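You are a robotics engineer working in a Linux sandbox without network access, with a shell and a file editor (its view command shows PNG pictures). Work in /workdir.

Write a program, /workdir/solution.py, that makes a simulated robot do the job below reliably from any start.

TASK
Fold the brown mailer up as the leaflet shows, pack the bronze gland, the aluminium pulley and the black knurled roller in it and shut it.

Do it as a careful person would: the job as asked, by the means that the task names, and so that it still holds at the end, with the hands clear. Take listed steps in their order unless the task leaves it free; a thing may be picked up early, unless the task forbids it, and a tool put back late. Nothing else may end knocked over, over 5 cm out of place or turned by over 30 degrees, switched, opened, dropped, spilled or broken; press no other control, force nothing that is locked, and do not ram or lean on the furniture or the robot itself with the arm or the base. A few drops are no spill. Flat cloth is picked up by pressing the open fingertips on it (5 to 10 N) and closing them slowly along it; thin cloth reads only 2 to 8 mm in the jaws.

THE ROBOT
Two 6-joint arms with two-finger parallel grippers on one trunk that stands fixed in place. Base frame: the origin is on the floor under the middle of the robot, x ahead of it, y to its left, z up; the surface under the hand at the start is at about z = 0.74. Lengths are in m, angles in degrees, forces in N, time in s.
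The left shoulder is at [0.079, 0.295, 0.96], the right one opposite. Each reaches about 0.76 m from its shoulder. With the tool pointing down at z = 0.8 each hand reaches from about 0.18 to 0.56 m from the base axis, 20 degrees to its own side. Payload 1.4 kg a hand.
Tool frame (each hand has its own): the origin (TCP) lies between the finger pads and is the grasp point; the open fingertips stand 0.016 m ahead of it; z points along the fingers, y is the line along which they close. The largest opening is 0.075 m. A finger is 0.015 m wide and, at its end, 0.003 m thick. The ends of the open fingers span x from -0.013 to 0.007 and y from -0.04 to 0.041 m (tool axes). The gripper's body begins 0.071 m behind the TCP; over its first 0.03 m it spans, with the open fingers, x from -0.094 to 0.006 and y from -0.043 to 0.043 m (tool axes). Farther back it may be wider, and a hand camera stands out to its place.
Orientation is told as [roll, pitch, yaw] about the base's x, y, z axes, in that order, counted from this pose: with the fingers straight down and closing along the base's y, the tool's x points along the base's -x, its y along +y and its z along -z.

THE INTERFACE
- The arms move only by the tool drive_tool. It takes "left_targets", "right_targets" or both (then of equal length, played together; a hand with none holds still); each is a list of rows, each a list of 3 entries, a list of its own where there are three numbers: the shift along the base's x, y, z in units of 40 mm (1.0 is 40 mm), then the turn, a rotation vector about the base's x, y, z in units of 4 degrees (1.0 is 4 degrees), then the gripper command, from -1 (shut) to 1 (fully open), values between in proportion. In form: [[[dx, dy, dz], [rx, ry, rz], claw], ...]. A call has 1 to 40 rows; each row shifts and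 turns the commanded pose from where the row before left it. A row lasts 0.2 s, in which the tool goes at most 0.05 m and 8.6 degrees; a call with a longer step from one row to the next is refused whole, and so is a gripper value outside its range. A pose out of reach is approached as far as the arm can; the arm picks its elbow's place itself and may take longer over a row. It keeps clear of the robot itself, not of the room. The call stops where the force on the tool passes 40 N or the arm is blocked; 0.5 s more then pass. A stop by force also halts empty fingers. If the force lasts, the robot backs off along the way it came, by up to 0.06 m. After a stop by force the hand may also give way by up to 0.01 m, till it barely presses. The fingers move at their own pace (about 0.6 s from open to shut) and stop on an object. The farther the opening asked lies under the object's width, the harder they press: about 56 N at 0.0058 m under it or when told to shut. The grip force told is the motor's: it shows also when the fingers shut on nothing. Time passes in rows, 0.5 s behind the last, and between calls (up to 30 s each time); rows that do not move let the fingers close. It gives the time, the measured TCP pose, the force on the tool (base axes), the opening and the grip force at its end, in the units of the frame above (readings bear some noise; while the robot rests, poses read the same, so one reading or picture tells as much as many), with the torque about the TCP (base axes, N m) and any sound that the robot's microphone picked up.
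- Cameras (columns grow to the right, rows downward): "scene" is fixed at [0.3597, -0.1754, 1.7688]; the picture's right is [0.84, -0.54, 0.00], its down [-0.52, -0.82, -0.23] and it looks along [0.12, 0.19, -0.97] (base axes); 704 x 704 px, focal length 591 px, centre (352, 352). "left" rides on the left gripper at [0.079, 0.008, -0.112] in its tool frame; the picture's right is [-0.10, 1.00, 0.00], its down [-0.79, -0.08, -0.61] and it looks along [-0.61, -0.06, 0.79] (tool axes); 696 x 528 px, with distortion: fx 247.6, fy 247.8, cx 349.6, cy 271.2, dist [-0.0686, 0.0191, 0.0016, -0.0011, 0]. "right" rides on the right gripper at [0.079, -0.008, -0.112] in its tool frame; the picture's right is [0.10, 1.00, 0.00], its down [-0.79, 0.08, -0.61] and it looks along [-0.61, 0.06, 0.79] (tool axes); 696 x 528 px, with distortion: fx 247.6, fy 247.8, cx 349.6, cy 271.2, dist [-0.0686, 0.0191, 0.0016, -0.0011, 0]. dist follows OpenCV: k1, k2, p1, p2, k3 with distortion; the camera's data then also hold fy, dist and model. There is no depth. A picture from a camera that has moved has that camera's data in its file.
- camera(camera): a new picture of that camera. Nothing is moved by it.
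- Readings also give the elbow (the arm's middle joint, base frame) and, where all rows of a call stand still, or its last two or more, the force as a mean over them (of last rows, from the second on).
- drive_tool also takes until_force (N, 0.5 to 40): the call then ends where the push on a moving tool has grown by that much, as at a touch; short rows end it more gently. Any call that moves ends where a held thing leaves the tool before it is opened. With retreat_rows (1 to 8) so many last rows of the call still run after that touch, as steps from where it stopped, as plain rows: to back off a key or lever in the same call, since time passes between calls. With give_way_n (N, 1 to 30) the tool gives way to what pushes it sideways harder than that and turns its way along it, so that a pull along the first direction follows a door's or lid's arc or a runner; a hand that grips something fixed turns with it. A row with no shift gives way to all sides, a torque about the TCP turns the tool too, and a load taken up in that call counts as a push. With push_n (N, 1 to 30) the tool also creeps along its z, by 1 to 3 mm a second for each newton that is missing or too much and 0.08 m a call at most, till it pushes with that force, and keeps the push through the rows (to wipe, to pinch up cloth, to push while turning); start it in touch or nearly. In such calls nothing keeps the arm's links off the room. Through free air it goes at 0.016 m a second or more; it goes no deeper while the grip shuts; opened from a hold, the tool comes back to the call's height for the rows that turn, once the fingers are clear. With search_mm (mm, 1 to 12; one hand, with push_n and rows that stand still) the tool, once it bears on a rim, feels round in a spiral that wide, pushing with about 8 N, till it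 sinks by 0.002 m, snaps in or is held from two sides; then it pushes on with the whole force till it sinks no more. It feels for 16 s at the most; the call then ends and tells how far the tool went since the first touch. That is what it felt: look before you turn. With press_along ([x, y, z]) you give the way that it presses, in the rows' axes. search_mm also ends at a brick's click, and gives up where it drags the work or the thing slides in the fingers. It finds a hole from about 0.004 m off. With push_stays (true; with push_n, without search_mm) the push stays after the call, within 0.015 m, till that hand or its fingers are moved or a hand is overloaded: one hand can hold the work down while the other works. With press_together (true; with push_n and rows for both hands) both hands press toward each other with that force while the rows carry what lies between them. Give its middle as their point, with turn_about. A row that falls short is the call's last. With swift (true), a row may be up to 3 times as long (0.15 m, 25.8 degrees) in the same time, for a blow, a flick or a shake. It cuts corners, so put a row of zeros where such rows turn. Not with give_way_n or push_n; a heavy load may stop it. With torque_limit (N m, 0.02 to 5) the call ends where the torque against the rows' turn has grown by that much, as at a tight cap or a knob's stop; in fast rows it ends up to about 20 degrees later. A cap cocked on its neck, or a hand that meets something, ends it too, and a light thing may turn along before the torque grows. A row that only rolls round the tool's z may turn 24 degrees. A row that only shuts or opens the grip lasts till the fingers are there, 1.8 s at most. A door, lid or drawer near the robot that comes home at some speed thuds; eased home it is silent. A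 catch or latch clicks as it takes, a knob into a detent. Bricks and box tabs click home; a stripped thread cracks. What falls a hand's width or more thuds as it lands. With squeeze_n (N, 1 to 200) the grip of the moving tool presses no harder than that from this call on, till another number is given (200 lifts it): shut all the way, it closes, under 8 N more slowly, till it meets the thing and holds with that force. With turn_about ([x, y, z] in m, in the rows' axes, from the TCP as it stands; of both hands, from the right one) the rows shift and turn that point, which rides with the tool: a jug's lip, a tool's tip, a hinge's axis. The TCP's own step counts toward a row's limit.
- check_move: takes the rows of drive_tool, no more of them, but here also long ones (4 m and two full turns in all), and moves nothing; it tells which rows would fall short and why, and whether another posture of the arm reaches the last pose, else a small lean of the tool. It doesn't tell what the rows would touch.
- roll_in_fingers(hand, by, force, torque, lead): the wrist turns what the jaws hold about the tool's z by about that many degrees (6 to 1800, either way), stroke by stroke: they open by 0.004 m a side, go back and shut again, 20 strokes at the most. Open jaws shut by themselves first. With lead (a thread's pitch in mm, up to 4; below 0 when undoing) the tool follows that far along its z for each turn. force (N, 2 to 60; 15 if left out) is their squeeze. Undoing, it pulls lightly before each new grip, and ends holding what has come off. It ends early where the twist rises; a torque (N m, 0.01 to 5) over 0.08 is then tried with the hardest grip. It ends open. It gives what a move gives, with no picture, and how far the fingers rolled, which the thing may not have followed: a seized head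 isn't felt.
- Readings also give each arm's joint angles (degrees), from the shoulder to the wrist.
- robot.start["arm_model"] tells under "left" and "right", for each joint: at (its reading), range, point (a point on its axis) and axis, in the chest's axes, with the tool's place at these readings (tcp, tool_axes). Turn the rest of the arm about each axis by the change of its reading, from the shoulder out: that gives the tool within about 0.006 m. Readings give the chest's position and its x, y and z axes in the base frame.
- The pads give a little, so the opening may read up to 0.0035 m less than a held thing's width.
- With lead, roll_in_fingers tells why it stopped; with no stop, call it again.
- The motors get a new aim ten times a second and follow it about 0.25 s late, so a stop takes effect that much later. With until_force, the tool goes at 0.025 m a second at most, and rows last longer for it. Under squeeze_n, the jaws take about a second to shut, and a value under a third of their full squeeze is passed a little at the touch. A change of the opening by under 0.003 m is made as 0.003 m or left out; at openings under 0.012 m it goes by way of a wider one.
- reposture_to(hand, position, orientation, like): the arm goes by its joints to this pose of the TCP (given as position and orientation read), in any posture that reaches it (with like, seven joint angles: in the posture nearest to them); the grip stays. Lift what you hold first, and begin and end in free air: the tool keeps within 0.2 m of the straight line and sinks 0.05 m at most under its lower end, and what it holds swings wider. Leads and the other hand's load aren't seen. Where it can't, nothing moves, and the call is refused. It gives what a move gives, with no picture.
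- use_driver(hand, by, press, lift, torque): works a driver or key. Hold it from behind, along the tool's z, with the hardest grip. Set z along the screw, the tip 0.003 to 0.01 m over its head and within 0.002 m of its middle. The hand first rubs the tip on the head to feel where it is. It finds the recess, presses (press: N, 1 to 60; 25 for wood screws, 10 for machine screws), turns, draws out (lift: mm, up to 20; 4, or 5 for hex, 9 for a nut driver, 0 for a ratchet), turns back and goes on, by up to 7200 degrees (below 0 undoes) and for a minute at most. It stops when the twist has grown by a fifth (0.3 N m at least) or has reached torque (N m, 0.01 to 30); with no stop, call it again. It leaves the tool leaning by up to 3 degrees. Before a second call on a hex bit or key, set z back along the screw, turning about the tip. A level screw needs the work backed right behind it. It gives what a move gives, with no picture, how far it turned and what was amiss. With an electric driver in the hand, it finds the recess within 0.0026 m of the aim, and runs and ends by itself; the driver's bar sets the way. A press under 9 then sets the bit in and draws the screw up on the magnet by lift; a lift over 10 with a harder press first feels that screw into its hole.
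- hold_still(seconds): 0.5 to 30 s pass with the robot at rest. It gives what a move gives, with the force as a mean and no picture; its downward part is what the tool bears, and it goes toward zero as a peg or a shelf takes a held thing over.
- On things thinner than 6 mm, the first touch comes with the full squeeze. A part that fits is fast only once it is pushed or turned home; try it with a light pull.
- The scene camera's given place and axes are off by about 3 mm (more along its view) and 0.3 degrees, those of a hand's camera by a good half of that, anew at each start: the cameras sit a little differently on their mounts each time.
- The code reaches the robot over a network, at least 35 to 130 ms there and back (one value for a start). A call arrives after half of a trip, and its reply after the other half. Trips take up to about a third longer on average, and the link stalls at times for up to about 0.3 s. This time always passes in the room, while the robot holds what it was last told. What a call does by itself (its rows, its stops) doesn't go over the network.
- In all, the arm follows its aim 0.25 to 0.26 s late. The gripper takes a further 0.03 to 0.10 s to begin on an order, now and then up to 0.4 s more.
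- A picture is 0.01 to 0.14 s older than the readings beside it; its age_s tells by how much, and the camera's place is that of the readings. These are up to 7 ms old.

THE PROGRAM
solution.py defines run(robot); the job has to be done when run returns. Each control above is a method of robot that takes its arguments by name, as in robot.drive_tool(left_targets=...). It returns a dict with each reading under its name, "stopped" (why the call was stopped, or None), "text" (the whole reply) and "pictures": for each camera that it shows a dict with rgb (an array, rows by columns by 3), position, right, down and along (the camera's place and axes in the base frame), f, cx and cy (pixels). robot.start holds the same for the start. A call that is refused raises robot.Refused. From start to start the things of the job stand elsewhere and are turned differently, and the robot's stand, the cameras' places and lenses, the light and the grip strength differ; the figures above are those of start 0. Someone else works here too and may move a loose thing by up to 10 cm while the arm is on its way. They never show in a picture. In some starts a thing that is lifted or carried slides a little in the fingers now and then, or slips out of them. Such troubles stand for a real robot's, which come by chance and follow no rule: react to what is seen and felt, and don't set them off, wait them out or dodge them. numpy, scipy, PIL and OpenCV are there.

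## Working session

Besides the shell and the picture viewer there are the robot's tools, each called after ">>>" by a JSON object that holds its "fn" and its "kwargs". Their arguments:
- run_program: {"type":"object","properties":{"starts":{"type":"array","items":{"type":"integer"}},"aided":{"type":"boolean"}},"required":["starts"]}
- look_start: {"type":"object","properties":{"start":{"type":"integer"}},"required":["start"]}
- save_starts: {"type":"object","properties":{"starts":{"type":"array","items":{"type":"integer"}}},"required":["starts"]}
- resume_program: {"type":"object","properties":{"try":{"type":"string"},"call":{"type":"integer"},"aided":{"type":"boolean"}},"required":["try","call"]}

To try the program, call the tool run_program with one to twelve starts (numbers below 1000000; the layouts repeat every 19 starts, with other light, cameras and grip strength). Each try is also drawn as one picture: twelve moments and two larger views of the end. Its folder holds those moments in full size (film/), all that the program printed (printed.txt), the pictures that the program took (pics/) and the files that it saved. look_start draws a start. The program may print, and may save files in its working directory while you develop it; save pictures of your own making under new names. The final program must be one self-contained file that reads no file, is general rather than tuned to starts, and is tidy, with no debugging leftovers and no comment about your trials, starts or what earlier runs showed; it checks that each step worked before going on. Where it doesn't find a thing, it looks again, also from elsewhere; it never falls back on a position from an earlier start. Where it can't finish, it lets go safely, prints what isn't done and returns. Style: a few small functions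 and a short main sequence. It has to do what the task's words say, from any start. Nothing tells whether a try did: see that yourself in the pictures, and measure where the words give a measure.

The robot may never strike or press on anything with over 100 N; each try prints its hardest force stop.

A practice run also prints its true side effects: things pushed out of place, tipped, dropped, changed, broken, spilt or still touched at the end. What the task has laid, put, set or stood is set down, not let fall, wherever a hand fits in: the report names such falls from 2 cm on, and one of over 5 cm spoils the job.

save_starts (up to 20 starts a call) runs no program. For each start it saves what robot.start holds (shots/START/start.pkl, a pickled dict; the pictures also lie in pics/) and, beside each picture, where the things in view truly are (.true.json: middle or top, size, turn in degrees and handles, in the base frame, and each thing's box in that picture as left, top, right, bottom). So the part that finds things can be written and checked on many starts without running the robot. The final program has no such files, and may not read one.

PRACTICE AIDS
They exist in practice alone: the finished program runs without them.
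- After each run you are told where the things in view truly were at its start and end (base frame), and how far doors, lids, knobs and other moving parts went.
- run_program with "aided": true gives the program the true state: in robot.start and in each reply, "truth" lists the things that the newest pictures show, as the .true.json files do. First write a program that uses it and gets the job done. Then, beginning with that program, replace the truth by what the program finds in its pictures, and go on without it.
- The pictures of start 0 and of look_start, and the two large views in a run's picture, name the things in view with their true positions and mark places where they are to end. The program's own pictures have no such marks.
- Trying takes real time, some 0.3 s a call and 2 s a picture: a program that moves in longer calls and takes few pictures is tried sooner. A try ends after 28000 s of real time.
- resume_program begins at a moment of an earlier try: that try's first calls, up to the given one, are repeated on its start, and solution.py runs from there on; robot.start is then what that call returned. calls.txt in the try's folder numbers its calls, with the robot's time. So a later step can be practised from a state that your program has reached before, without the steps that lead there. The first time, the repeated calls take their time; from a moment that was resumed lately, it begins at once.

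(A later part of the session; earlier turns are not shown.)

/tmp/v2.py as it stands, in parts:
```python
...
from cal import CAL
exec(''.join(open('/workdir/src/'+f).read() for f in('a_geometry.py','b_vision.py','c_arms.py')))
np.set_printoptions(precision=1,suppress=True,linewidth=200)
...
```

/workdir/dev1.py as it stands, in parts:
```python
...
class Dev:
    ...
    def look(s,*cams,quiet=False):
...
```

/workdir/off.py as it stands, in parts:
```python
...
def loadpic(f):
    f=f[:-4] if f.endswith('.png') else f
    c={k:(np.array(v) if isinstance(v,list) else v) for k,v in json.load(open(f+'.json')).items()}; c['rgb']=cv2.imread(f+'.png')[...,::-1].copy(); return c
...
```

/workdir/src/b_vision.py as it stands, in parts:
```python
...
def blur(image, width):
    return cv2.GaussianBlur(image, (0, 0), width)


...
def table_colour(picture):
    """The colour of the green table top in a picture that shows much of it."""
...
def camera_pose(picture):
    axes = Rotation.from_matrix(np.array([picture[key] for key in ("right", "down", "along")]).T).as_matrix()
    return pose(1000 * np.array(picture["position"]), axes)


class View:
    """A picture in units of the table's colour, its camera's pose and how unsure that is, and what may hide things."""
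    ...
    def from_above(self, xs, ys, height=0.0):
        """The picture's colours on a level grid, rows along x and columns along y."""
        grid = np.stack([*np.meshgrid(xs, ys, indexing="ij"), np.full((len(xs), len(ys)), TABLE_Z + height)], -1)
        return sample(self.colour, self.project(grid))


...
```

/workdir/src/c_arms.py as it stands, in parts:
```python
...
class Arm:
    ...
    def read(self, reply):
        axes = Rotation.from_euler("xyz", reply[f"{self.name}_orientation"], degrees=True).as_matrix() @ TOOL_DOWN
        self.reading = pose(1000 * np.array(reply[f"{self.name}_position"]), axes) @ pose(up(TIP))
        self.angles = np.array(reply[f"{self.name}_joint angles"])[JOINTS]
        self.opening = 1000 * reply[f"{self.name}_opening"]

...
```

View /workdir/v/a.png

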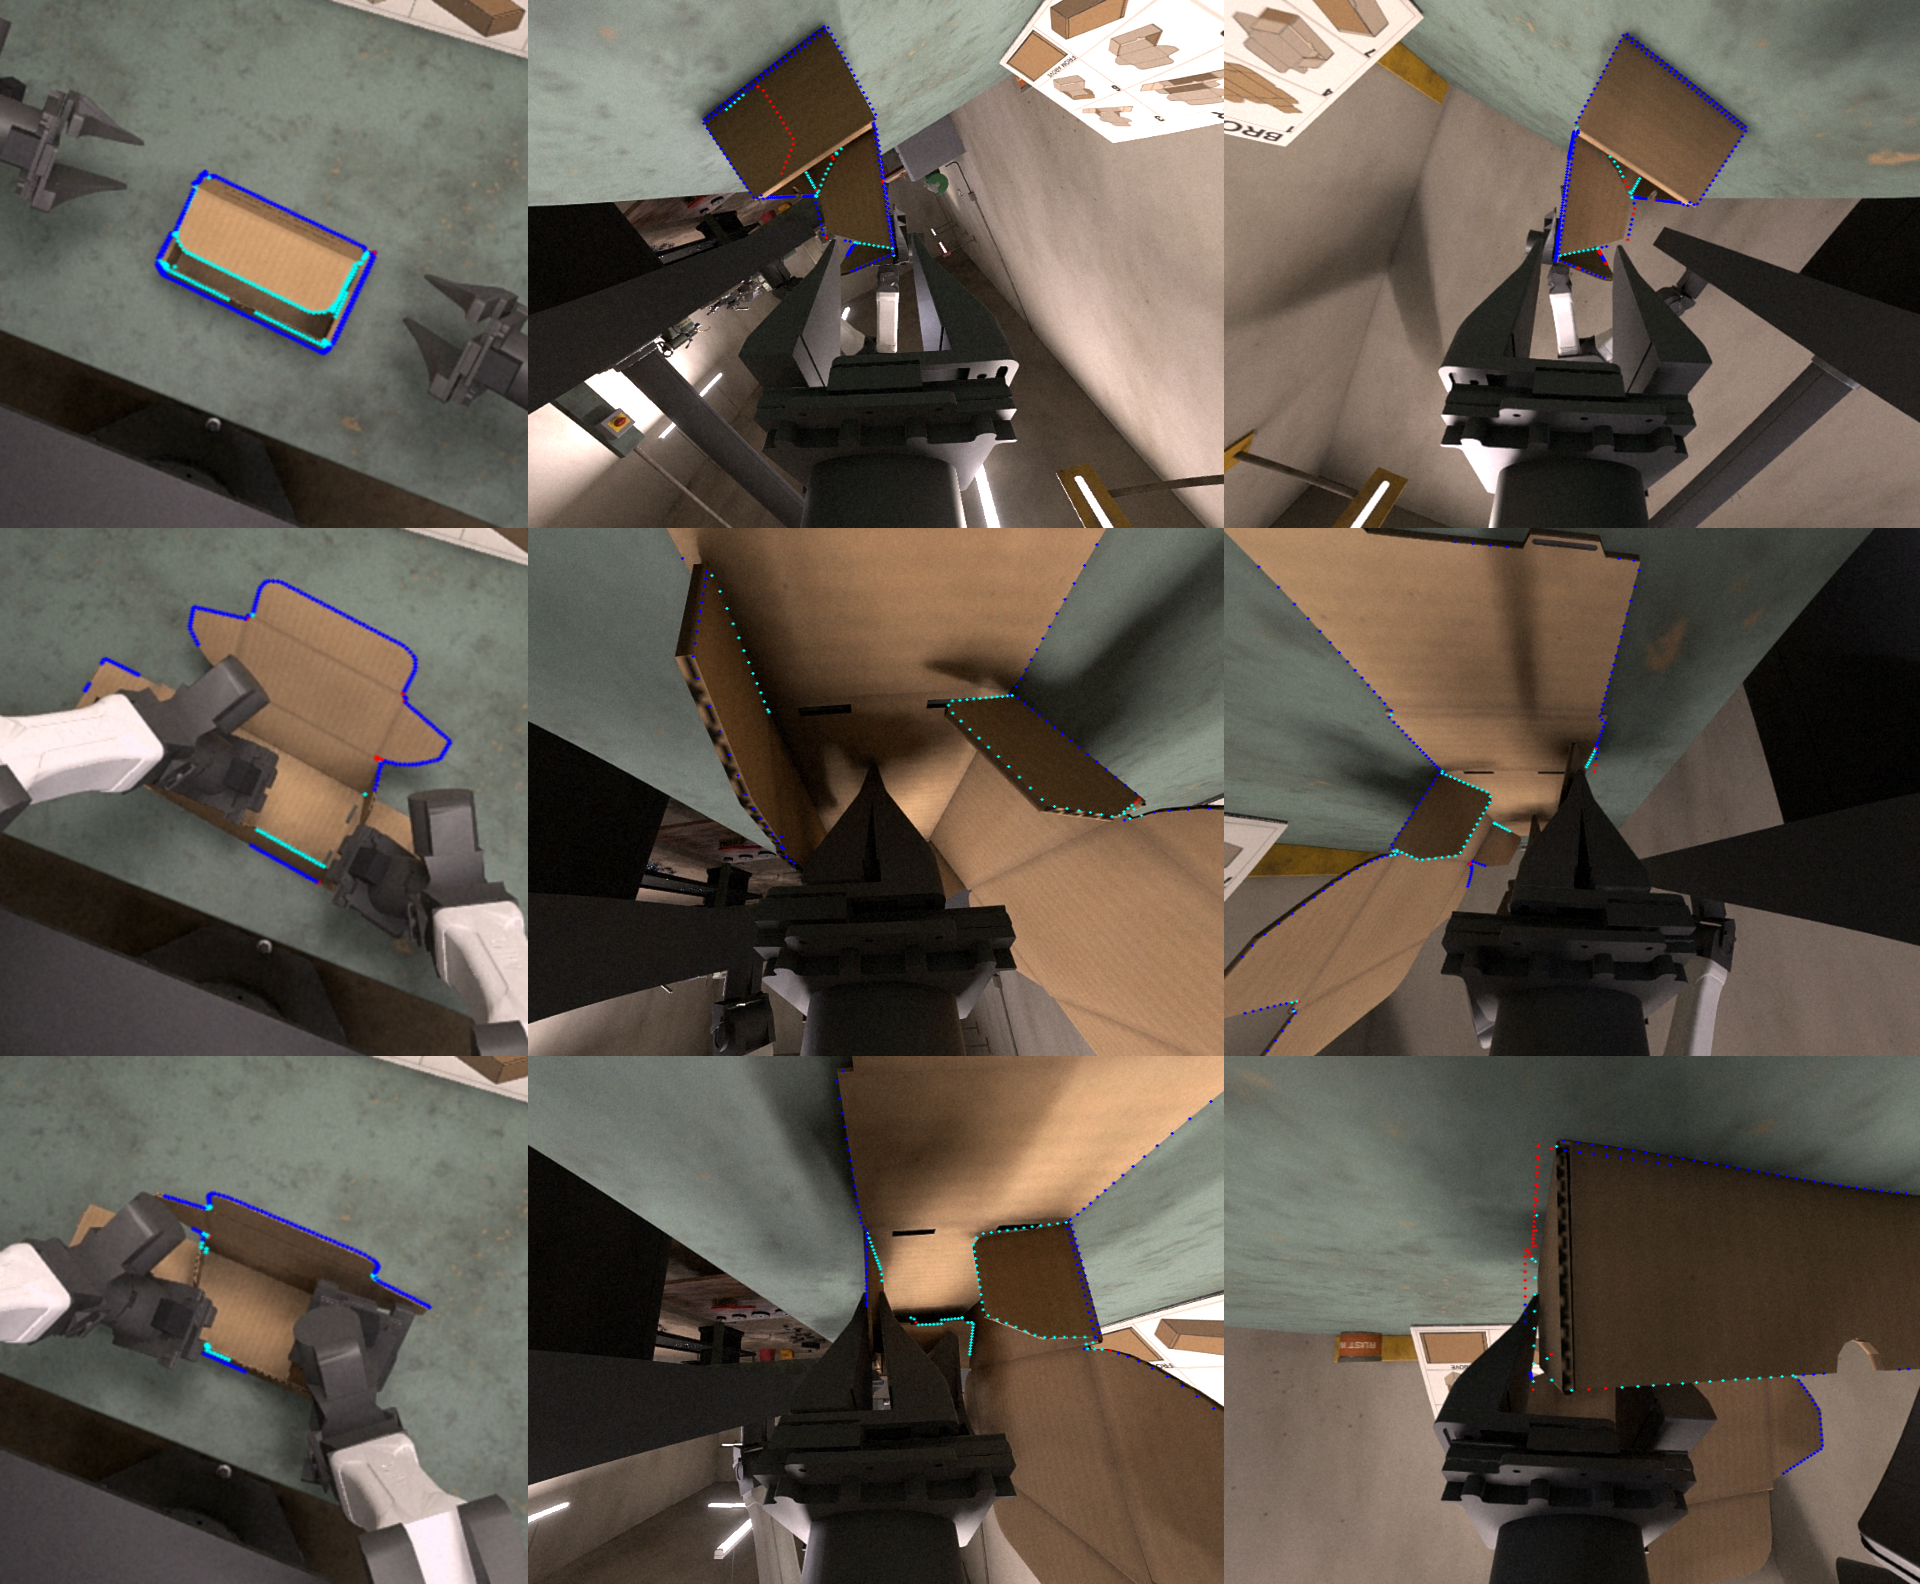

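```bash
cd /workdir
sed -n 232,236p dev1.py; grep -h -o "heard.*" runs/07*/printed.txt | sort | uniq -c; cat > /tmp/v3.py <<'E'
import sys,time,pickle; sys.path.insert(0,'/workdir')
from off import loadpic,truth,truepose
exec(''.join(open('/workdir/src/'+f).read() for f in('a_geometry.py','b_vision.py','c_arms.py')))
ims=[]
for s in range(19):
    p=loadpic(f'/workdir/shots/{s}/pics/000_scene'); v=View(p,table_colour(p),camera_pose(p),(3,.3),np.zeros((0,12,4)))
    c=v.from_above(np.arange(1050,100,-3.),np.arange(660,-660,-3.)); im=np.clip(c*[105,110,100],0,255).astype(np.uint8)
    b=blur(c,1.5); g=2*b[...,1]/(b[...,0]+b[...,2]+1e-3); im[(g<.965)&(c.sum(2)>0)]//=2; im[(g<.965)&(c.sum(2)>0),2]+=100
    for x in range(200,1001,100): im[(1050-x)//3,::4]=255
    for y in range(-600,601,200): im[::4,(660-y)//3]=255
    cv2.putText(im,str(s),(5,20),0,.7,(255,255,0),2); ims.append(im)
ims.append(0*ims[0]); cv2.imwrite('/workdir/v/a.png',np.vstack([np.hstack(ims[i:i+4]) for i in range(0,20,4)])[...,::-1])
E
python3 /tmp/v3.py
```

```text
    go((p,Q(-2),-1,F),off=at,squeeze_n=14,tag='-'); o=d.arm[h].opening
    for A in((6,12),(17,22)): go(*[(p,Q(a),-1,F,dict(M=(-0.25,0,0))) for a in A],off=(0,-(o/2+2),0),step=10,squeeze_n=14,tag=f'rolled {o}'); print(d.r['right_grip_force'])
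    d.look(h)
    assert d.A['F']>12
    d.go(left=[(V(-55,-135,10),R(0)),C(17),C(23)],step=15,tag='under'); d.look('left')
      2 heard: click, click
      1 heard: thud
```

View /workdir/v/a.png

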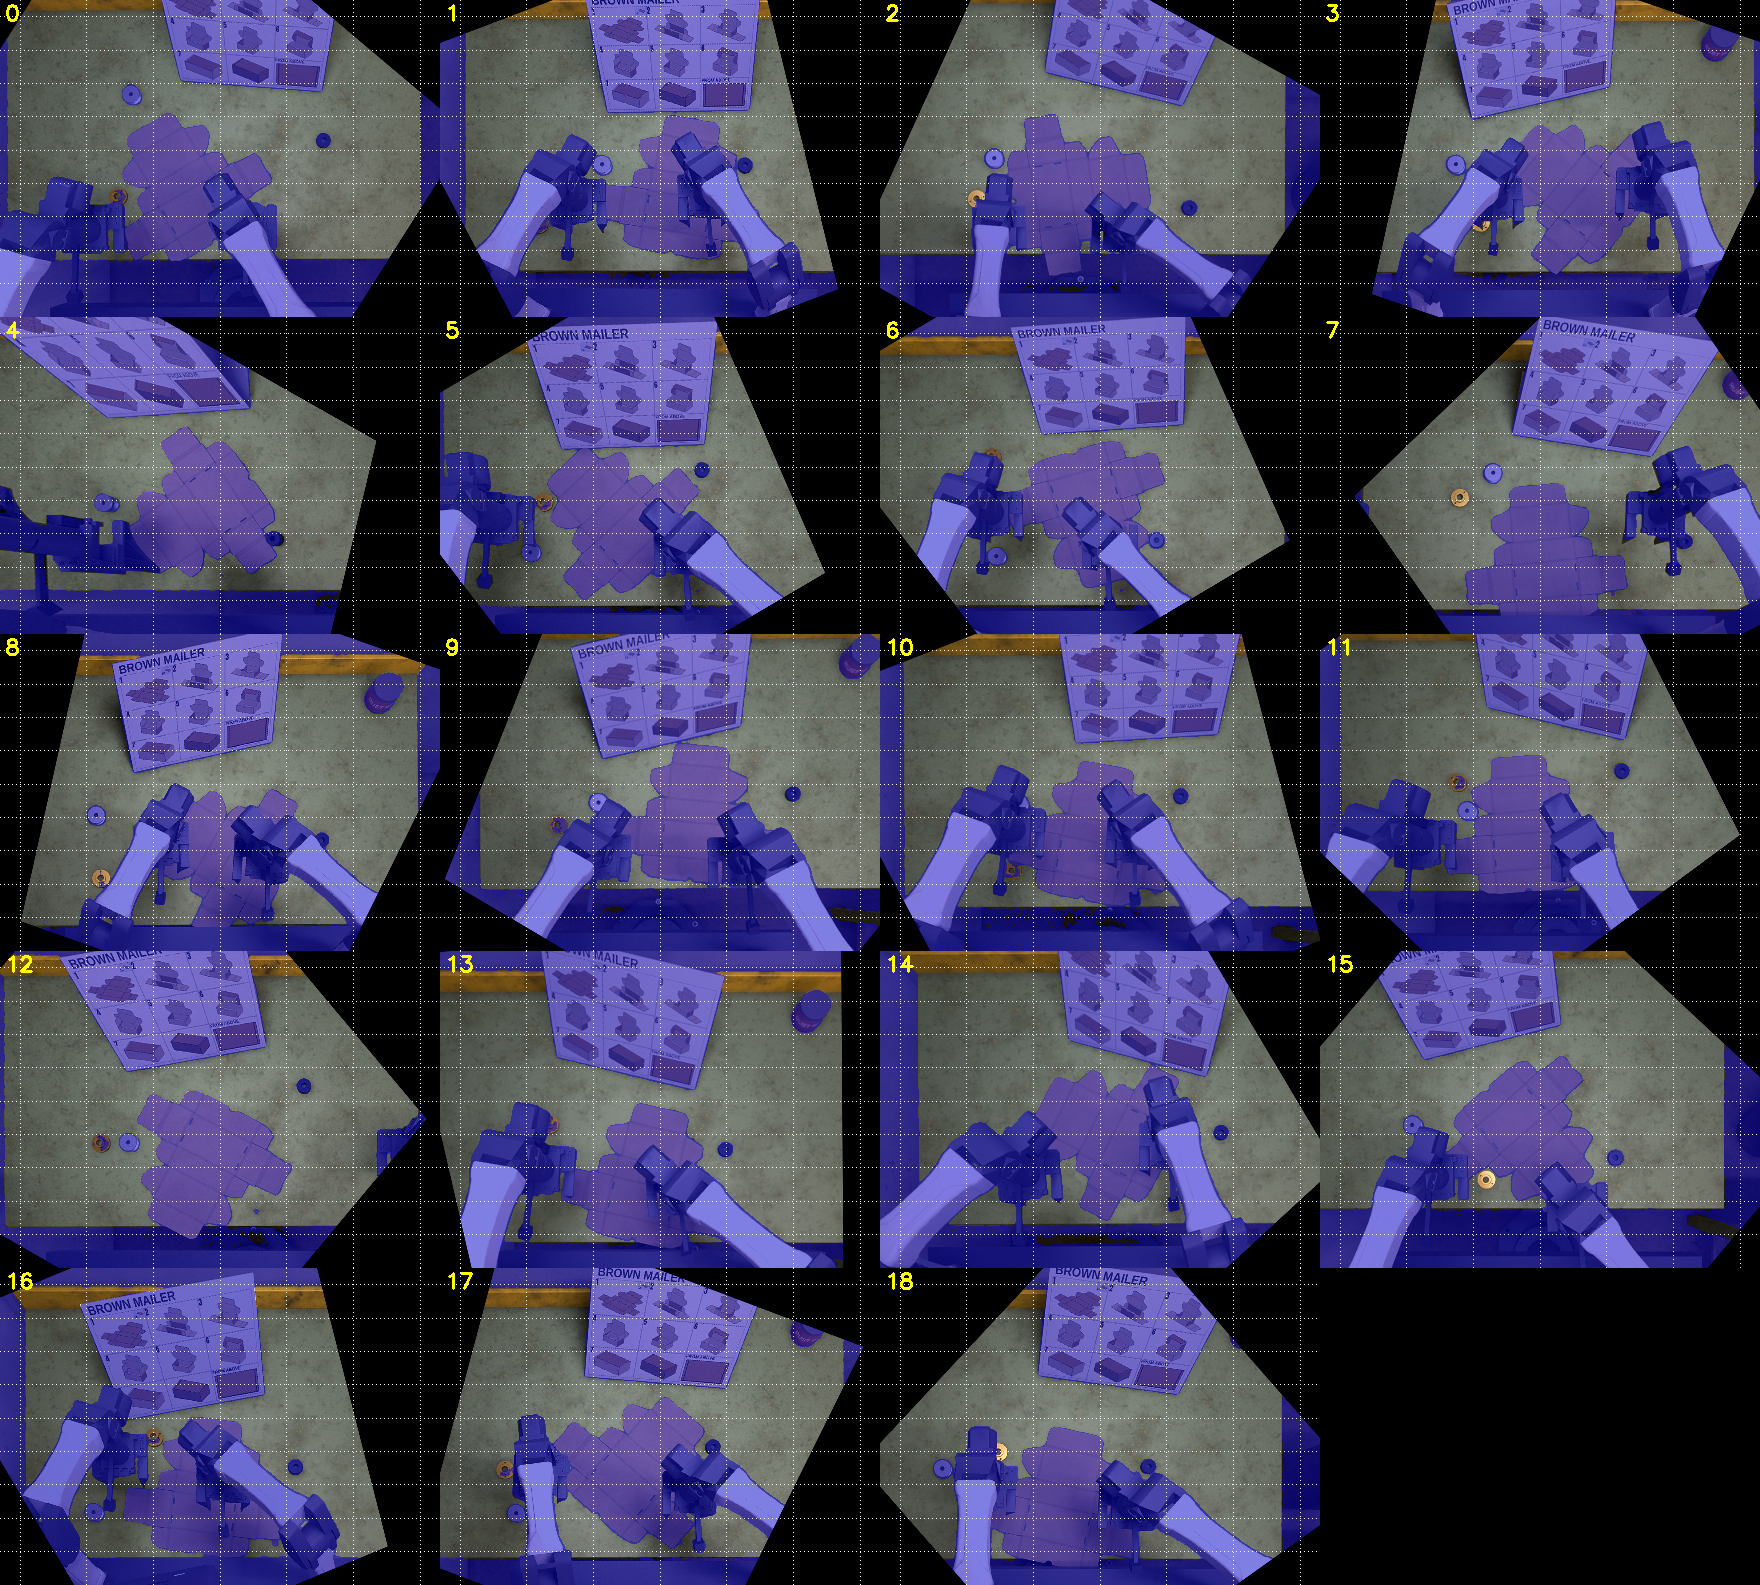

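```bash
cd /workdir; ls; ls src; wc -l src/*.py dev1.py hand.py geo.py dry.py; cat src/a_geometry.py
```

```text
__pycache__
c2.py
c3.py
c4.py
cal.py
dev0.py
dev1.py
dry.py
e.py
fit0.py
geo.py
hand.py
mk.sh
mont.py
off.py
oldset.py
pics
rect.py
res.py
runs
shots
solution.py
src
start0
state.py
v
a_geometry.py
b_vision.py
c_arms.py
  170 src/a_geometry.py
  202 src/b_vision.py
  125 src/c_arms.py
  421 dev1.py
   96 hand.py
  110 geo.py
   50 dry.py
 1174 total
"""Fold the brown mailer, pack the three parts in it and shut it.

Lengths are in mm, angles in degrees and forces in N. The mailer's frame has its origin on the table
under the middle of the floor, X along its length, Y toward the lid and Z up. A side is LEFT or RIGHT,
of the robot and of the mailer alike.
"""
from collections import namedtuple

import cv2
import numpy as np
from scipy import ndimage
from scipy.optimize import least_squares
from scipy.spatial import ConvexHull
from scipy.spatial.transform import Rotation

LEFT, RIGHT = -1, 1
SIDES = {LEFT: "left", RIGHT: "right"}
TABLE_Z = 740.0
CARD = 3.0
TIP = 16.0
TOOL_DOWN = np.diag([-1.0, 1.0, -1.0])


class Failed(Exception):
    """A step did not work and could not be put right."""


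# ---------------------------------------------------------------- geometry

def vec(*numbers):
    return np.array(numbers, float)


def up(height):
    return vec(0, 0, height)


def unit(vectors):
    return vectors / (np.linalg.norm(vectors, axis=-1, keepdims=True) + 1e-9)


def wrap(angle):
    return (angle + 180) % 360 - 180


def turn(axis, degrees=1.0):
    axis = np.eye(3)["xyz".index(axis)] if isinstance(axis, str) else np.asarray(axis, float)
    return cv2.Rodrigues(np.radians(axis * degrees))[0]


def turn_between(start, end):
    return Rotation.from_matrix(end[:3, :3] @ start[:3, :3].T).as_rotvec(degrees=True)


def pose(position=(0, 0, 0), axes=np.eye(3)):
    matrix = np.eye(4)
    matrix[:3, :3], matrix[:3, 3] = axes, position
    return matrix


def on_table(x, y, yaw=0.0):
    return pose((x, y, TABLE_Z), turn("z", yaw))


def place(matrix, points):
    return np.asarray(points, float) @ matrix[:3, :3].T + matrix[:3, 3]


def about(point, axes):
    return pose(np.asarray(point, float) - axes @ np.asarray(point, float), axes)


def nudged(matrix, change):
    """A pose shifted by change[:3] and turned in place by the rotation vector change[3:]."""
    return pose(matrix[:3, 3] + change[:3], turn(change[3:]) @ matrix[:3, :3])


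def difference(start, end):
    return np.r_[end[:3, 3] - start[:3, 3], turn_between(start, end)]


def solid(corners, margin=0.0):
    """The convex hull of some points as twelve planes."""
    planes = np.unique(ConvexHull(corners).equations.round(3) + 0.0, axis=0) - [0, 0, 0, margin]
    return np.resize(planes, (12, 4))


def meets(eye, points, solids, reach):
    """For each solid and point: does the ray from the eye, up to `reach` times as far as the point, meet it?"""
    height = (solids @ np.append(eye, 1))[..., None]
    slope = solids[..., :3] @ (points - eye).T + 1e-9
    crossing = -height / slope
    enter = np.where(slope < 0, crossing, 0).max(1)
    leave = np.where(slope > 0, crossing, np.inf).min(1)
    return np.maximum(enter, 0) < np.minimum(leave, reach)


# ---------------------------------------------------------------- the mailer's shape

Panel = namedtuple("Panel", "parent hinge axis outline")


def die_cut():
    """The panels by name, with their creases and outlines as they lie flat."""
    def mirrored(*half):
        return list(half) + [(-x, y) for x, y in half[::-1]]

    panels = {
        "floor": Panel(None, (0, 0), (0, 0), mirrored((98.3, -54), (98.3, 54))),
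        "front": Panel("floor", (0, -54), (-1, 0), mirrored((95, -120), (95, -54))),
        "back": Panel("floor", (0, 54), (1, 0), mirrored((95, 54), (95, 120))),
        "lid": Panel("back", (0, 120), (1, 0), mirrored((87, 120), (87, 224.5))),
        "flap": Panel("lid", (0, 224.5), (1, 0), mirrored((82.5, 224.5), (82.5, 264), (78, 277), (65, 284))),
    }
    ear = [(95, 57), (141, 57), (145, 61), (145, 102), (121, 116), (95, 118)]
    paired = {
        "outer": ("floor", [(98.3, -55), (164.3, -55), (164.3, 55), (98.3, 55)]),
        "top": ("outer", [(164.3, -51), (171, -51), (171, 51), (164.3, 51)]),
        "inner": ("top", [(171, -51), (235.5, -48.3), (235.5, 48.3), (171, 51)]),
        "back ear": ("back", ear),
        "front ear": ("front", [(x, -y) for x, y in ear[::-1]]),
        "wing": ("lid", [(87, 122), (99, 124), (110, 129), (122, 138), (133, 151), (144, 167), (144, 198), (87, 218)]),
    }
    for side, word in SIDES.items():
        for name, (parent, outline) in paired.items():
            parent = f"{word} {parent}" if parent in paired else parent
            corners = [(side * x, y) for x, y in outline][::side]
            panels[f"{word} {name}"] = Panel(parent, (side * outline[0][0], 0), (0, -side), corners)
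    return panels


def lineage(name):
    return [name] + lineage(PANELS[name].parent) if name else []


def panel_edges(spacing=4.0):
    """Points along the panels' outlines: panel number, place, outward direction, and whether on a crease."""
    rows = []
    for number, panel in enumerate(PANELS.values()):
        ring = np.array(panel.outline, float)
        for start, end in zip(ring, np.roll(ring, -1, 0)):
            outward = unit(end - start)[::-1] * [1, -1]
            count = max(1, int(np.linalg.norm(end - start) / spacing))
            for x, y in np.linspace(start, end, 2 * count + 1)[1::2]:
                beyond = (x + 0.5 * outward[0], y + 0.5 * outward[1])
                crease = any(cv2.pointPolygonTest(np.float32(p.outline), beyond, False) > 0 for p in PANELS.values())
                thumb_notch, tab = abs(x) < 14 and y < -119, abs(x) > 235 and 16 < abs(y) < 41
                if not thumb_notch and not tab:
                    rows.append((number, x, y, 0, *outward, 0, crease))
    rows = np.array(rows)
    return rows[:, 0].astype(int), rows[:, 1:4], rows[:, 4:7], rows[:, 7] > 0


PANELS = die_cut()
CREASES = list(PANELS)[1:]
CARRIES = np.array([[crease in lineage(name) for crease in CREASES] for name in PANELS])
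PANEL_SOLIDS = np.array([solid([(x, y, z * CARD / 2) for x, y in p.outline for z in (-1, 1)]) for p in PANELS.values()])
EDGE_PANEL, EDGE_POINT, EDGE_OUTWARD, EDGE_IS_CREASE = panel_edges()


def panel_poses(mailer):
    """The pose of each panel's flat coordinates. A mailer is a dict of x, y, yaw and its creases' angles."""
    poses = {None: on_table(mailer["x"], mailer["y"], mailer["yaw"]) @ pose(up(CARD / 2))}
    for name, panel in PANELS.items():
        poses[name] = poses[panel.parent] @ about((*panel.hinge, 0), turn((*panel.axis, 0), mailer.get(name, 0)))
    return np.array([poses[name] for name in PANELS])


def flat_mailer(x=0.0, y=0.0, yaw=0.0):
    return {"x": x, "y": y, "yaw": yaw, **dict.fromkeys(CREASES, 0.0)}
```

```bash
cd /workdir; cat src/b_vision.py; cat src/c_arms.py
```

```text
# ---------------------------------------------------------------- pictures

def blur(image, width):
    return cv2.GaussianBlur(image, (0, 0), width)


def sample(image, pixels):
    """The image's values at an array of pixels; zero outside of it."""
    flat = pixels.reshape(-1, pixels.shape[-2], 2).astype(np.float32)
    return cv2.remap(image, flat, None, cv2.INTER_LINEAR).reshape(pixels.shape[:-1] + image.shape[2:])


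def table_colour(picture):
    """The colour of the green table top in a picture that shows much of it."""
    pixels = blur(np.float32(picture["rgb"]), 2)[::4, ::4].reshape(-1, 3)
    pixels = pixels[pixels[:, 1] > 45]
    hue = pixels / pixels[:, 1:2]
    table = hue.sum(1) + hue[:, 0] < np.percentile(hue.sum(1) + hue[:, 0], 15)
    for _ in range(4):
        table = np.linalg.norm(hue - np.median(hue[table], 0), axis=1) < 0.05
    return np.median(hue[table], 0) * np.median(pixels[table, 1])


def camera_pose(picture):
    axes = Rotation.from_matrix(np.array([picture[key] for key in ("right", "down", "along")]).T).as_matrix()
    return pose(1000 * np.array(picture["position"]), axes)


class View:
    """A picture in units of the table's colour, its camera's pose and how unsure that is, and what may hide things."""

    def __init__(self, picture, table, camera, slack, hiding):
        self.given, self.pose, self.slack, self.hiding = camera, camera, np.repeat(slack, 3), np.array(hiding)
        self.focal = vec(picture["f"], picture.get("fy", picture["f"]))
        self.centre = vec(picture["cx"], picture["cy"]) - 0.5
        self.lens = picture.get("dist", np.zeros(5))
        self.colour = np.float32(picture["rgb"] / table)
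        red, green, blue = np.moveaxis(self.colour, 2, 0)
        self.shades = blur(np.dstack([(red + green) / 2, red - (green + 2 * blue) / 3]), 0.7)
        soft = blur(self.shades, 1.5)
        self.brown = np.clip((soft[..., 1] / (soft[..., 0] + 0.05) - 0.1) / 0.18, 0, 1)

    def project(self, points):
        local = place(np.linalg.inv(self.pose), points)
        x, y = (np.clip(local[..., i] / np.maximum(local[..., 2], 1), -2, 2) for i in (0, 1))
        k1, k2, p1, p2, _ = self.lens
        r = x * x + y * y
        gain = 1 + k1 * r + k2 * r * r
        bent = x * gain + 2 * p1 * x * y + p2 * (r + 2 * x * x), y * gain + p1 * (r + 2 * y * y) + 2 * p2 * x * y
        return np.stack(bent, -1) * self.focal + self.centre

    def shows(self, points):
        inside = (np.abs(self.project(points) - self.centre) < self.centre - 12).all(-1)
        return inside & ~meets(self.pose[:3, 3], points, self.hiding, 1).any(0)

    def from_above(self, xs, ys, height=0.0):
        """The picture's colours on a level grid, rows along x and columns along y."""
        grid = np.stack([*np.meshgrid(xs, ys, indexing="ij"), np.full((len(xs), len(ys)), TABLE_Z + height)], -1)
        return sample(self.colour, self.project(grid))


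# ---------------------------------------------------------------- matching the mailer's shape to pictures

Edges = namedtuple("Edges", "panel point pull pixel normal width outer")


def visible_edges(view, mailer, chosen=True):
    """The panel edges that the view should show.

    For each: its panel, point, pixels moved per mm, pixel, outward normal in the picture, the width of the
    cut face behind it, and whether it is part of the mailer's silhouette.
    """
    poses, eye = panel_poses(mailer), view.pose[:3, 3]
    chosen = np.flatnonzero(np.ones(len(EDGE_PANEL), bool) & chosen)
    panel = EDGE_PANEL[chosen]
    axes, origin = poses[panel, :3, :3], poses[panel, :3, 3]
    middle, outward = (axes @ EDGE_POINT[chosen, :, None])[..., 0] + origin, (axes @ EDGE_OUTWARD[chosen, :, None])[..., 0]
    face = axes[..., 2] * np.sign(((eye - middle) * axes[..., 2]).sum(1, keepdims=True))
    point = middle + face * CARD / 2
    across = unit(np.cross(np.cross(face, outward), point - eye))
    across *= np.sign((across * outward).sum(1, keepdims=True))
    pixel = view.project(point)
    normal = unit(view.project(point + np.cross(face, outward)) - pixel)[:, ::-1] * [1, -1]
    scale = ((view.project(point + across) - pixel) * normal).sum(1)
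    normal, scale = normal * np.sign(scale)[:, None], np.abs(scale)
    width = np.maximum(-CARD * (face * across).sum(1), 0)
    solids = PANEL_SOLIDS @ np.linalg.inv(poses)
    others = np.arange(len(PANELS))[:, None] != panel
    hidden = (meets(eye, point, solids, 1 - 2.5 / np.linalg.norm(point - eye, axis=1)) & others).any(0)
    outer = ~(meets(eye, point + across * (width[:, None] + 3.5), solids, 9) & others).any(0)
    keep = view.shows(point) & ~hidden & (outer | ~EDGE_IS_CREASE[chosen]) & (scale > 0.1)
    return Edges(*(array[keep] for array in (panel, point, across * scale[:, None], pixel, normal, width * scale, outer)))


def edge_evidence(view, edges, offsets, span=1.0):
    """How much the picture looks like each edge, at some offsets along its normal."""
    def step(at):
        pixels = [edges.pixel[:, None] + (at + side * span)[..., None] * edges.normal[:, None] for side in (-1, 1)]
        inside, outside = (sample(view.shades, p) for p in pixels)
        light, brown = np.moveaxis((inside - outside) / (inside[..., :1] + outside[..., :1] + 0.3), 2, 0)
        return np.where(edges.outer[:, None], np.maximum(3 * brown + 0.3 * np.abs(light), 0), np.abs(light))

    at = offsets + np.zeros((len(edges.pixel), 1))
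    return step(at) + 0.5 * step(at + edges.width[:, None])


def agreement(views, mailer, chosen=True, leeway=2.0):
    """Edges found less edges missed, and the share found."""
    found = [np.zeros(0)]
    for view in views:
        edges = visible_edges(view, mailer, chosen)
        if len(edges.pixel):
            strength = edge_evidence(view, edges, np.arange(-leeway, leeway + 0.1), 1.5).max(1)
            on_card = sample(view.brown, edges.pixel - 2.5 * edges.normal)
            beside_card = sample(view.brown, edges.pixel + (edges.width[:, None] + 4) * edges.normal)
            found.append(np.clip(strength / 0.12, 0, 1) * (0.3 + 0.7 * on_card) * (1 - 0.5 * beside_card * edges.outer))
    found = np.concatenate(found)
    return (found - 0.4).sum(), found.sum() / (len(found) + 1)


def search_place(view, mailer, reach, yaws, grid=5.0):
    """The mailer moved to where its silhouette best fits the brown in the view."""
    brown, best = blur(view.brown, 2), (-np.inf, mailer)
    shifts = np.array([(x, y, 0) for x in np.arange(-reach, reach + 1, grid) for y in np.arange(-reach, reach + 1, grid)])
    for yaw in yaws:
        turned = {**mailer, "yaw": mailer["yaw"] + yaw}
        edges = visible_edges(view, turned, np.arange(len(EDGE_PANEL)) % 3 == 0)
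        point, across = edges.point[edges.outer], unit(edges.pull[edges.outer])
        if len(point):
            inside, outside = (sample(brown, view.project(point + side * 7 * across + shifts[:, None])) for side in (-1, 1))
            score = (inside - outside).sum(1)
            x, y, _ = shifts[score.argmax()]
            best = max(best, (score.max(), {**turned, "x": turned["x"] + x, "y": turned["y"] + y}), key=lambda b: b[0])
    return best[1]


def search_crease(views, mailer, name, spread):
    """The mailer with one crease at the angle that best fits the views."""
    chosen = CARRIES[EDGE_PANEL, CREASES.index(name)]
    step = 2.0 if name in ("back", "lid") else 3.0
    angles = np.arange(max(mailer[name] - 2.5 * spread, -90), min(mailer[name] + 2.5 * spread, 176), step)
    scores = [agreement(views, {**mailer, name: a}, chosen, 3)[0] - ((a - mailer[name]) / spread) ** 2 for a in angles]
    return {**mailer, name: angles[np.argmax(scores)]}


def edge_motion(view, mailer, edges):
    """How far each edge moves in the picture with each of the mailer's numbers, and with the camera."""
    poses = panel_poses(mailer)[1:]
    hinges = np.array([place(p, (*PANELS[name].hinge, 0)) for p, name in zip(poses, CREASES)])
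    axes = np.array([p[:3, :2] @ PANELS[name].axis for p, name in zip(poses, CREASES)])
    moment = np.radians(np.cross(edges.point[:, None] - hinges, edges.pull[:, None]))
    yaw = np.radians(np.cross(edges.point - (mailer["x"], mailer["y"], 0), edges.pull))[:, 2]
    camera = np.c_[edges.pull, np.radians(np.cross(edges.point - view.pose[:3, 3], edges.pull))]
    return np.c_[edges.pull[:, :2], yaw, (moment * axes).sum(2) * CARRIES[edges.panel]], -camera


def refine(views, mailer, spreads, reaches, expected=None, chosen=True):
    """Fit the mailer and the views' poses to the nearest edges. Returns the mailer and the fit's information."""
    names = list(mailer)
    prior = np.r_[[(expected or mailer)[name] for name in names], np.zeros(6 * len(views))]
    state = np.concatenate([list(mailer.values())] + [difference(view.given, view.pose) for view in views])
    belief = np.diag(np.concatenate([[spreads.get(name, 0.01) for name in names]] + [v.slack for v in views]) ** -2.0)
    for reach in reaches:
        slopes, misses = [np.zeros((0, len(state)))], [np.zeros(0)]
        for number, view in enumerate(views):
            edges = visible_edges(view, mailer, chosen)
            if len(edges.pixel):
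                offsets = np.linspace(-reach, reach, 25)
                evidence = edge_evidence(view, edges, offsets, max(1, reach / 6))
                peak = (evidence * np.exp(-0.5 * (offsets / reach) ** 2)).argmax(1)
                before, top, after = (evidence[np.arange(len(peak)), np.clip(peak + i, 0, 24)] for i in (-1, 0, 1))
                miss = offsets[peak] + reach / 24 * np.clip((before - after) / np.minimum(before - 2 * top + after, -1e-9), -1, 1)
                slope = np.zeros((len(peak), len(state)))
                own = len(names) + 6 * number
                slope[:, :len(names)], slope[:, own:own + 6] = edge_motion(view, mailer, edges)
                good = (top > 0.06) & (peak > 0) & (peak < 24)
                slopes.append(slope[good])
                misses.append(miss[good])
        slope, miss, change, scale = np.vstack(slopes), np.concatenate(misses), 0 * state, max(reach / 4, 0.7)
        for _ in range(6):
            weight = 1 / (scale ** 2 + (miss - slope @ change) ** 2) / 4
            information = slope.T @ (weight[:, None] * slope)
            change = np.linalg.solve(information + belief, slope.T @ (weight * miss) + belief @ (prior - state))
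        state += change
        mailer = dict(zip(names, state))
        for view, correction in zip(views, state[len(names):].reshape(-1, 6)):
            view.pose = nudged(view.given, correction)
    return mailer, information


def fit_mailer(views, mailer, spreads):
    """The mailer as the views show it, starting from what is expected and how unsure each number is."""
    expected, unsure = mailer, [name for name in CREASES if spreads[name] > 4]
    sure = ~CARRIES[:, [CREASES.index(name) for name in unsure]].any(1)[EDGE_PANEL]
    if spreads["x"] > 5:
        mailer = search_place(views[0], mailer, 2.5 * spreads["x"], spreads["yaw"] * np.linspace(-2, 2, 9), 4)
    mailer, _ = refine(views, mailer, spreads, (12, 6), expected, sure)
    for name in unsure:
        mailer = search_crease(views, mailer, name, spreads[name])
    return refine(views, mailer, spreads, (8, 5, 3, 2.5), expected)[0]


# ---------------------------------------------------------------- the arms

JOINTS = [0, 1, 3, 4, 5, 6]
JOINT_STIFFNESS = vec(80, 80, 80, 10, 10, 10)
ERROR_SPREAD = np.repeat([2.0, 10.0, 1.5, 0.2], [6, 3, 3, 3])
FULL_OPENING = 75.0
NOTHING = np.zeros(3)

# The point `at` of the tool, counted from between the fingertips, goes to `point` and pushes there.
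Aim = namedtuple("Aim", "point axes force at twist", defaults=(NOTHING, NOTHING, NOTHING))


def lean(side, out=0.0, back=0.0, yaw=0.0, swing=0.0):
    """Tool axes in the mailer's frame.

    The jaws close along X at yaw 0 and along Y at yaw 90. The hand then leans out to its side and back
    toward the robot, and swings its fingers round toward the lid.
    """
    return turn("z", -side * swing) @ turn("x", back) @ turn("y", side * out) @ turn("z", 90 + side * yaw) @ TOOL_DOWN


def block(xs, ys, zs):
    return [(x, y, z) for x in xs for y in ys for z in zs]


def link(start, end, radius):
    along = unit(end - start)
    across = unit(np.cross(along, (0.3, 0.5, 0.8)))
    corners = block((-radius, radius), (-radius, radius), (-radius, np.linalg.norm(end - start) + radius))
    return solid(place(pose(start, np.c_[across, np.cross(along, across), along]), corners))


class Arm:
    """One arm: its readings, what it was last told, and how its readings differ from the truth."""

    def __init__(self, name, start):
        model = start["arm_model"][name]
        self.name = name
        self.pivots, self.axes, self.zero = (np.array(model[key])[JOINTS] for key in ("point", "axis", "at"))
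        self.tool = pose(1000 * np.array(model["tcp"]), np.array(model["tool_axes"]).T) @ pose(up(TIP))
        self.chest = pose(1000 * np.array(start["chest position"]))
        self.errors, self.sightings, self.sag, self.loaded = np.zeros(15), [], np.zeros(6), False
        self.read(start)
        self.told, self.told_opening = self.reading, min(self.opening, FULL_OPENING)

    def read(self, reply):
        axes = Rotation.from_euler("xyz", reply[f"{self.name}_orientation"], degrees=True).as_matrix() @ TOOL_DOWN
        self.reading = pose(1000 * np.array(reply[f"{self.name}_position"]), axes) @ pose(up(TIP))
        self.angles = np.array(reply[f"{self.name}_joint angles"])[JOINTS]
        self.opening = 1000 * reply[f"{self.name}_opening"]

    def chain(self, angles):
        """Points on the joints' axes, the axes, and the pose of the fingertips."""
        frame, pivots, axes = self.chest, [], []
        for pivot, axis, angle in zip(1000 * self.pivots, self.axes, angles - self.zero):
            pivots.append(place(frame, pivot))
            axes.append(frame[:3, :3] @ axis)
            frame = frame @ about(pivot, turn(axis, angle))
        return np.array(pivots), np.array(axes), frame @ self.tool

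    def jacobian(self, angles):
        pivots, axes, tip = self.chain(angles)
        return np.r_[np.cross(np.radians(axes), tip[:3, 3] - pivots).T, axes.T], tip

    def solve(self, target, angles):
        for _ in range(20):
            slope, tip = self.jacobian(angles)
            miss = difference(tip, target)
            if np.abs(miss).max() < 0.2:
                break
            change = np.linalg.solve(slope.T @ slope + 1e-3 * np.eye(6), slope.T @ miss)
            angles = angles + change * min(1, 25 / np.abs(change).max())
        return angles

    def flexed(self, angles, change):
        return self.chain(angles + change)[2] @ np.linalg.inv(self.chain(angles)[2])

    def correction(self, angles, errors):
        """From read to true poses. The errors are six joint offsets, the base's shift and the camera's mount."""
        return pose(errors[6:9]) @ self.flexed(angles, errors[:6])

    def tip(self):
        return self.correction(self.angles, self.errors) @ self.reading

    def camera(self, given, angles, errors):
        return self.correction(angles, errors) @ given @ nudged(np.eye(4), errors[9:])

    def calibrate(self, given, seen, information):
        """Fit the errors to all sightings so far: camera poses as they were given and as they were seen."""
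        spread = np.linalg.inv(information + 1e-4 * np.eye(6)) + np.diag(np.repeat([0.4, 0.12], 3) ** 2)
        self.sightings.append((given, self.angles, seen, np.linalg.cholesky(np.linalg.inv(spread)).T))

        def misses(errors):
            each = [weight @ difference(self.camera(g, angles, errors), s) for g, angles, s, weight in self.sightings]
            return np.concatenate([miss / (1 + miss @ miss / 60) ** 0.25 for miss in each] + [errors / ERROR_SPREAD])

        self.errors = least_squares(misses, self.errors, x_scale=ERROR_SPREAD, ftol=1e-4).x

    def order(self, aim, frame, angles):
        """The pose to ask for so that the soft arm holds an aim, and its joint angles there."""
        target = frame @ pose(aim.point, aim.axes) @ pose(-vec(*aim.at))
        angles = self.solve(target, angles)
        force, twist = frame[:3, :3] @ aim.force, frame[:3, :3] @ aim.twist
        slope = self.jacobian(angles)[0]
        moment = np.cross(target[:3, :3] @ aim.at, force) / 1000 + twist
        give = np.degrees((np.degrees(slope[:3].T @ force) / 1000 + slope[3:].T @ moment) / JOINT_STIFFNESS)
        read_angles = angles - self.errors[:6]
        wanted = np.linalg.inv(self.correction(read_angles, self.errors)) @ target
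        return nudged(self.flexed(read_angles, give) @ wanted, self.sag), angles

    def solids(self, from_outside):
        """Rough shapes of the hand and, for other cameras than its own, of the arm."""
        gap = self.opening / 2
        parts = [block((-6, 6), (s * gap, s * (gap + 2)), [0]) + block((-90, 6), (s * gap, s * (gap + 30)), (-71, -87))
                 for s in SIDES]
        parts += [block((-95, 8), (-58, 58), (-84, -118)), block((-74, -14), (-30, 30), (-118, -216))]
        if from_outside:
            parts.append(block((-20, 100), (-14, 14), (-120, -150)))
        solids = [solid(place(self.tip(), part), 7 if from_outside else 3) for part in parts]
        if from_outside:
            pivots, axes, _ = self.chain(self.angles)
            solids += [link(pivots[i], pivots[i + 1], 42) for i in (1, 2, 3)] + [link(pivots[4], pivots[4] + 15 * axes[4], 40)]
        return solids
```

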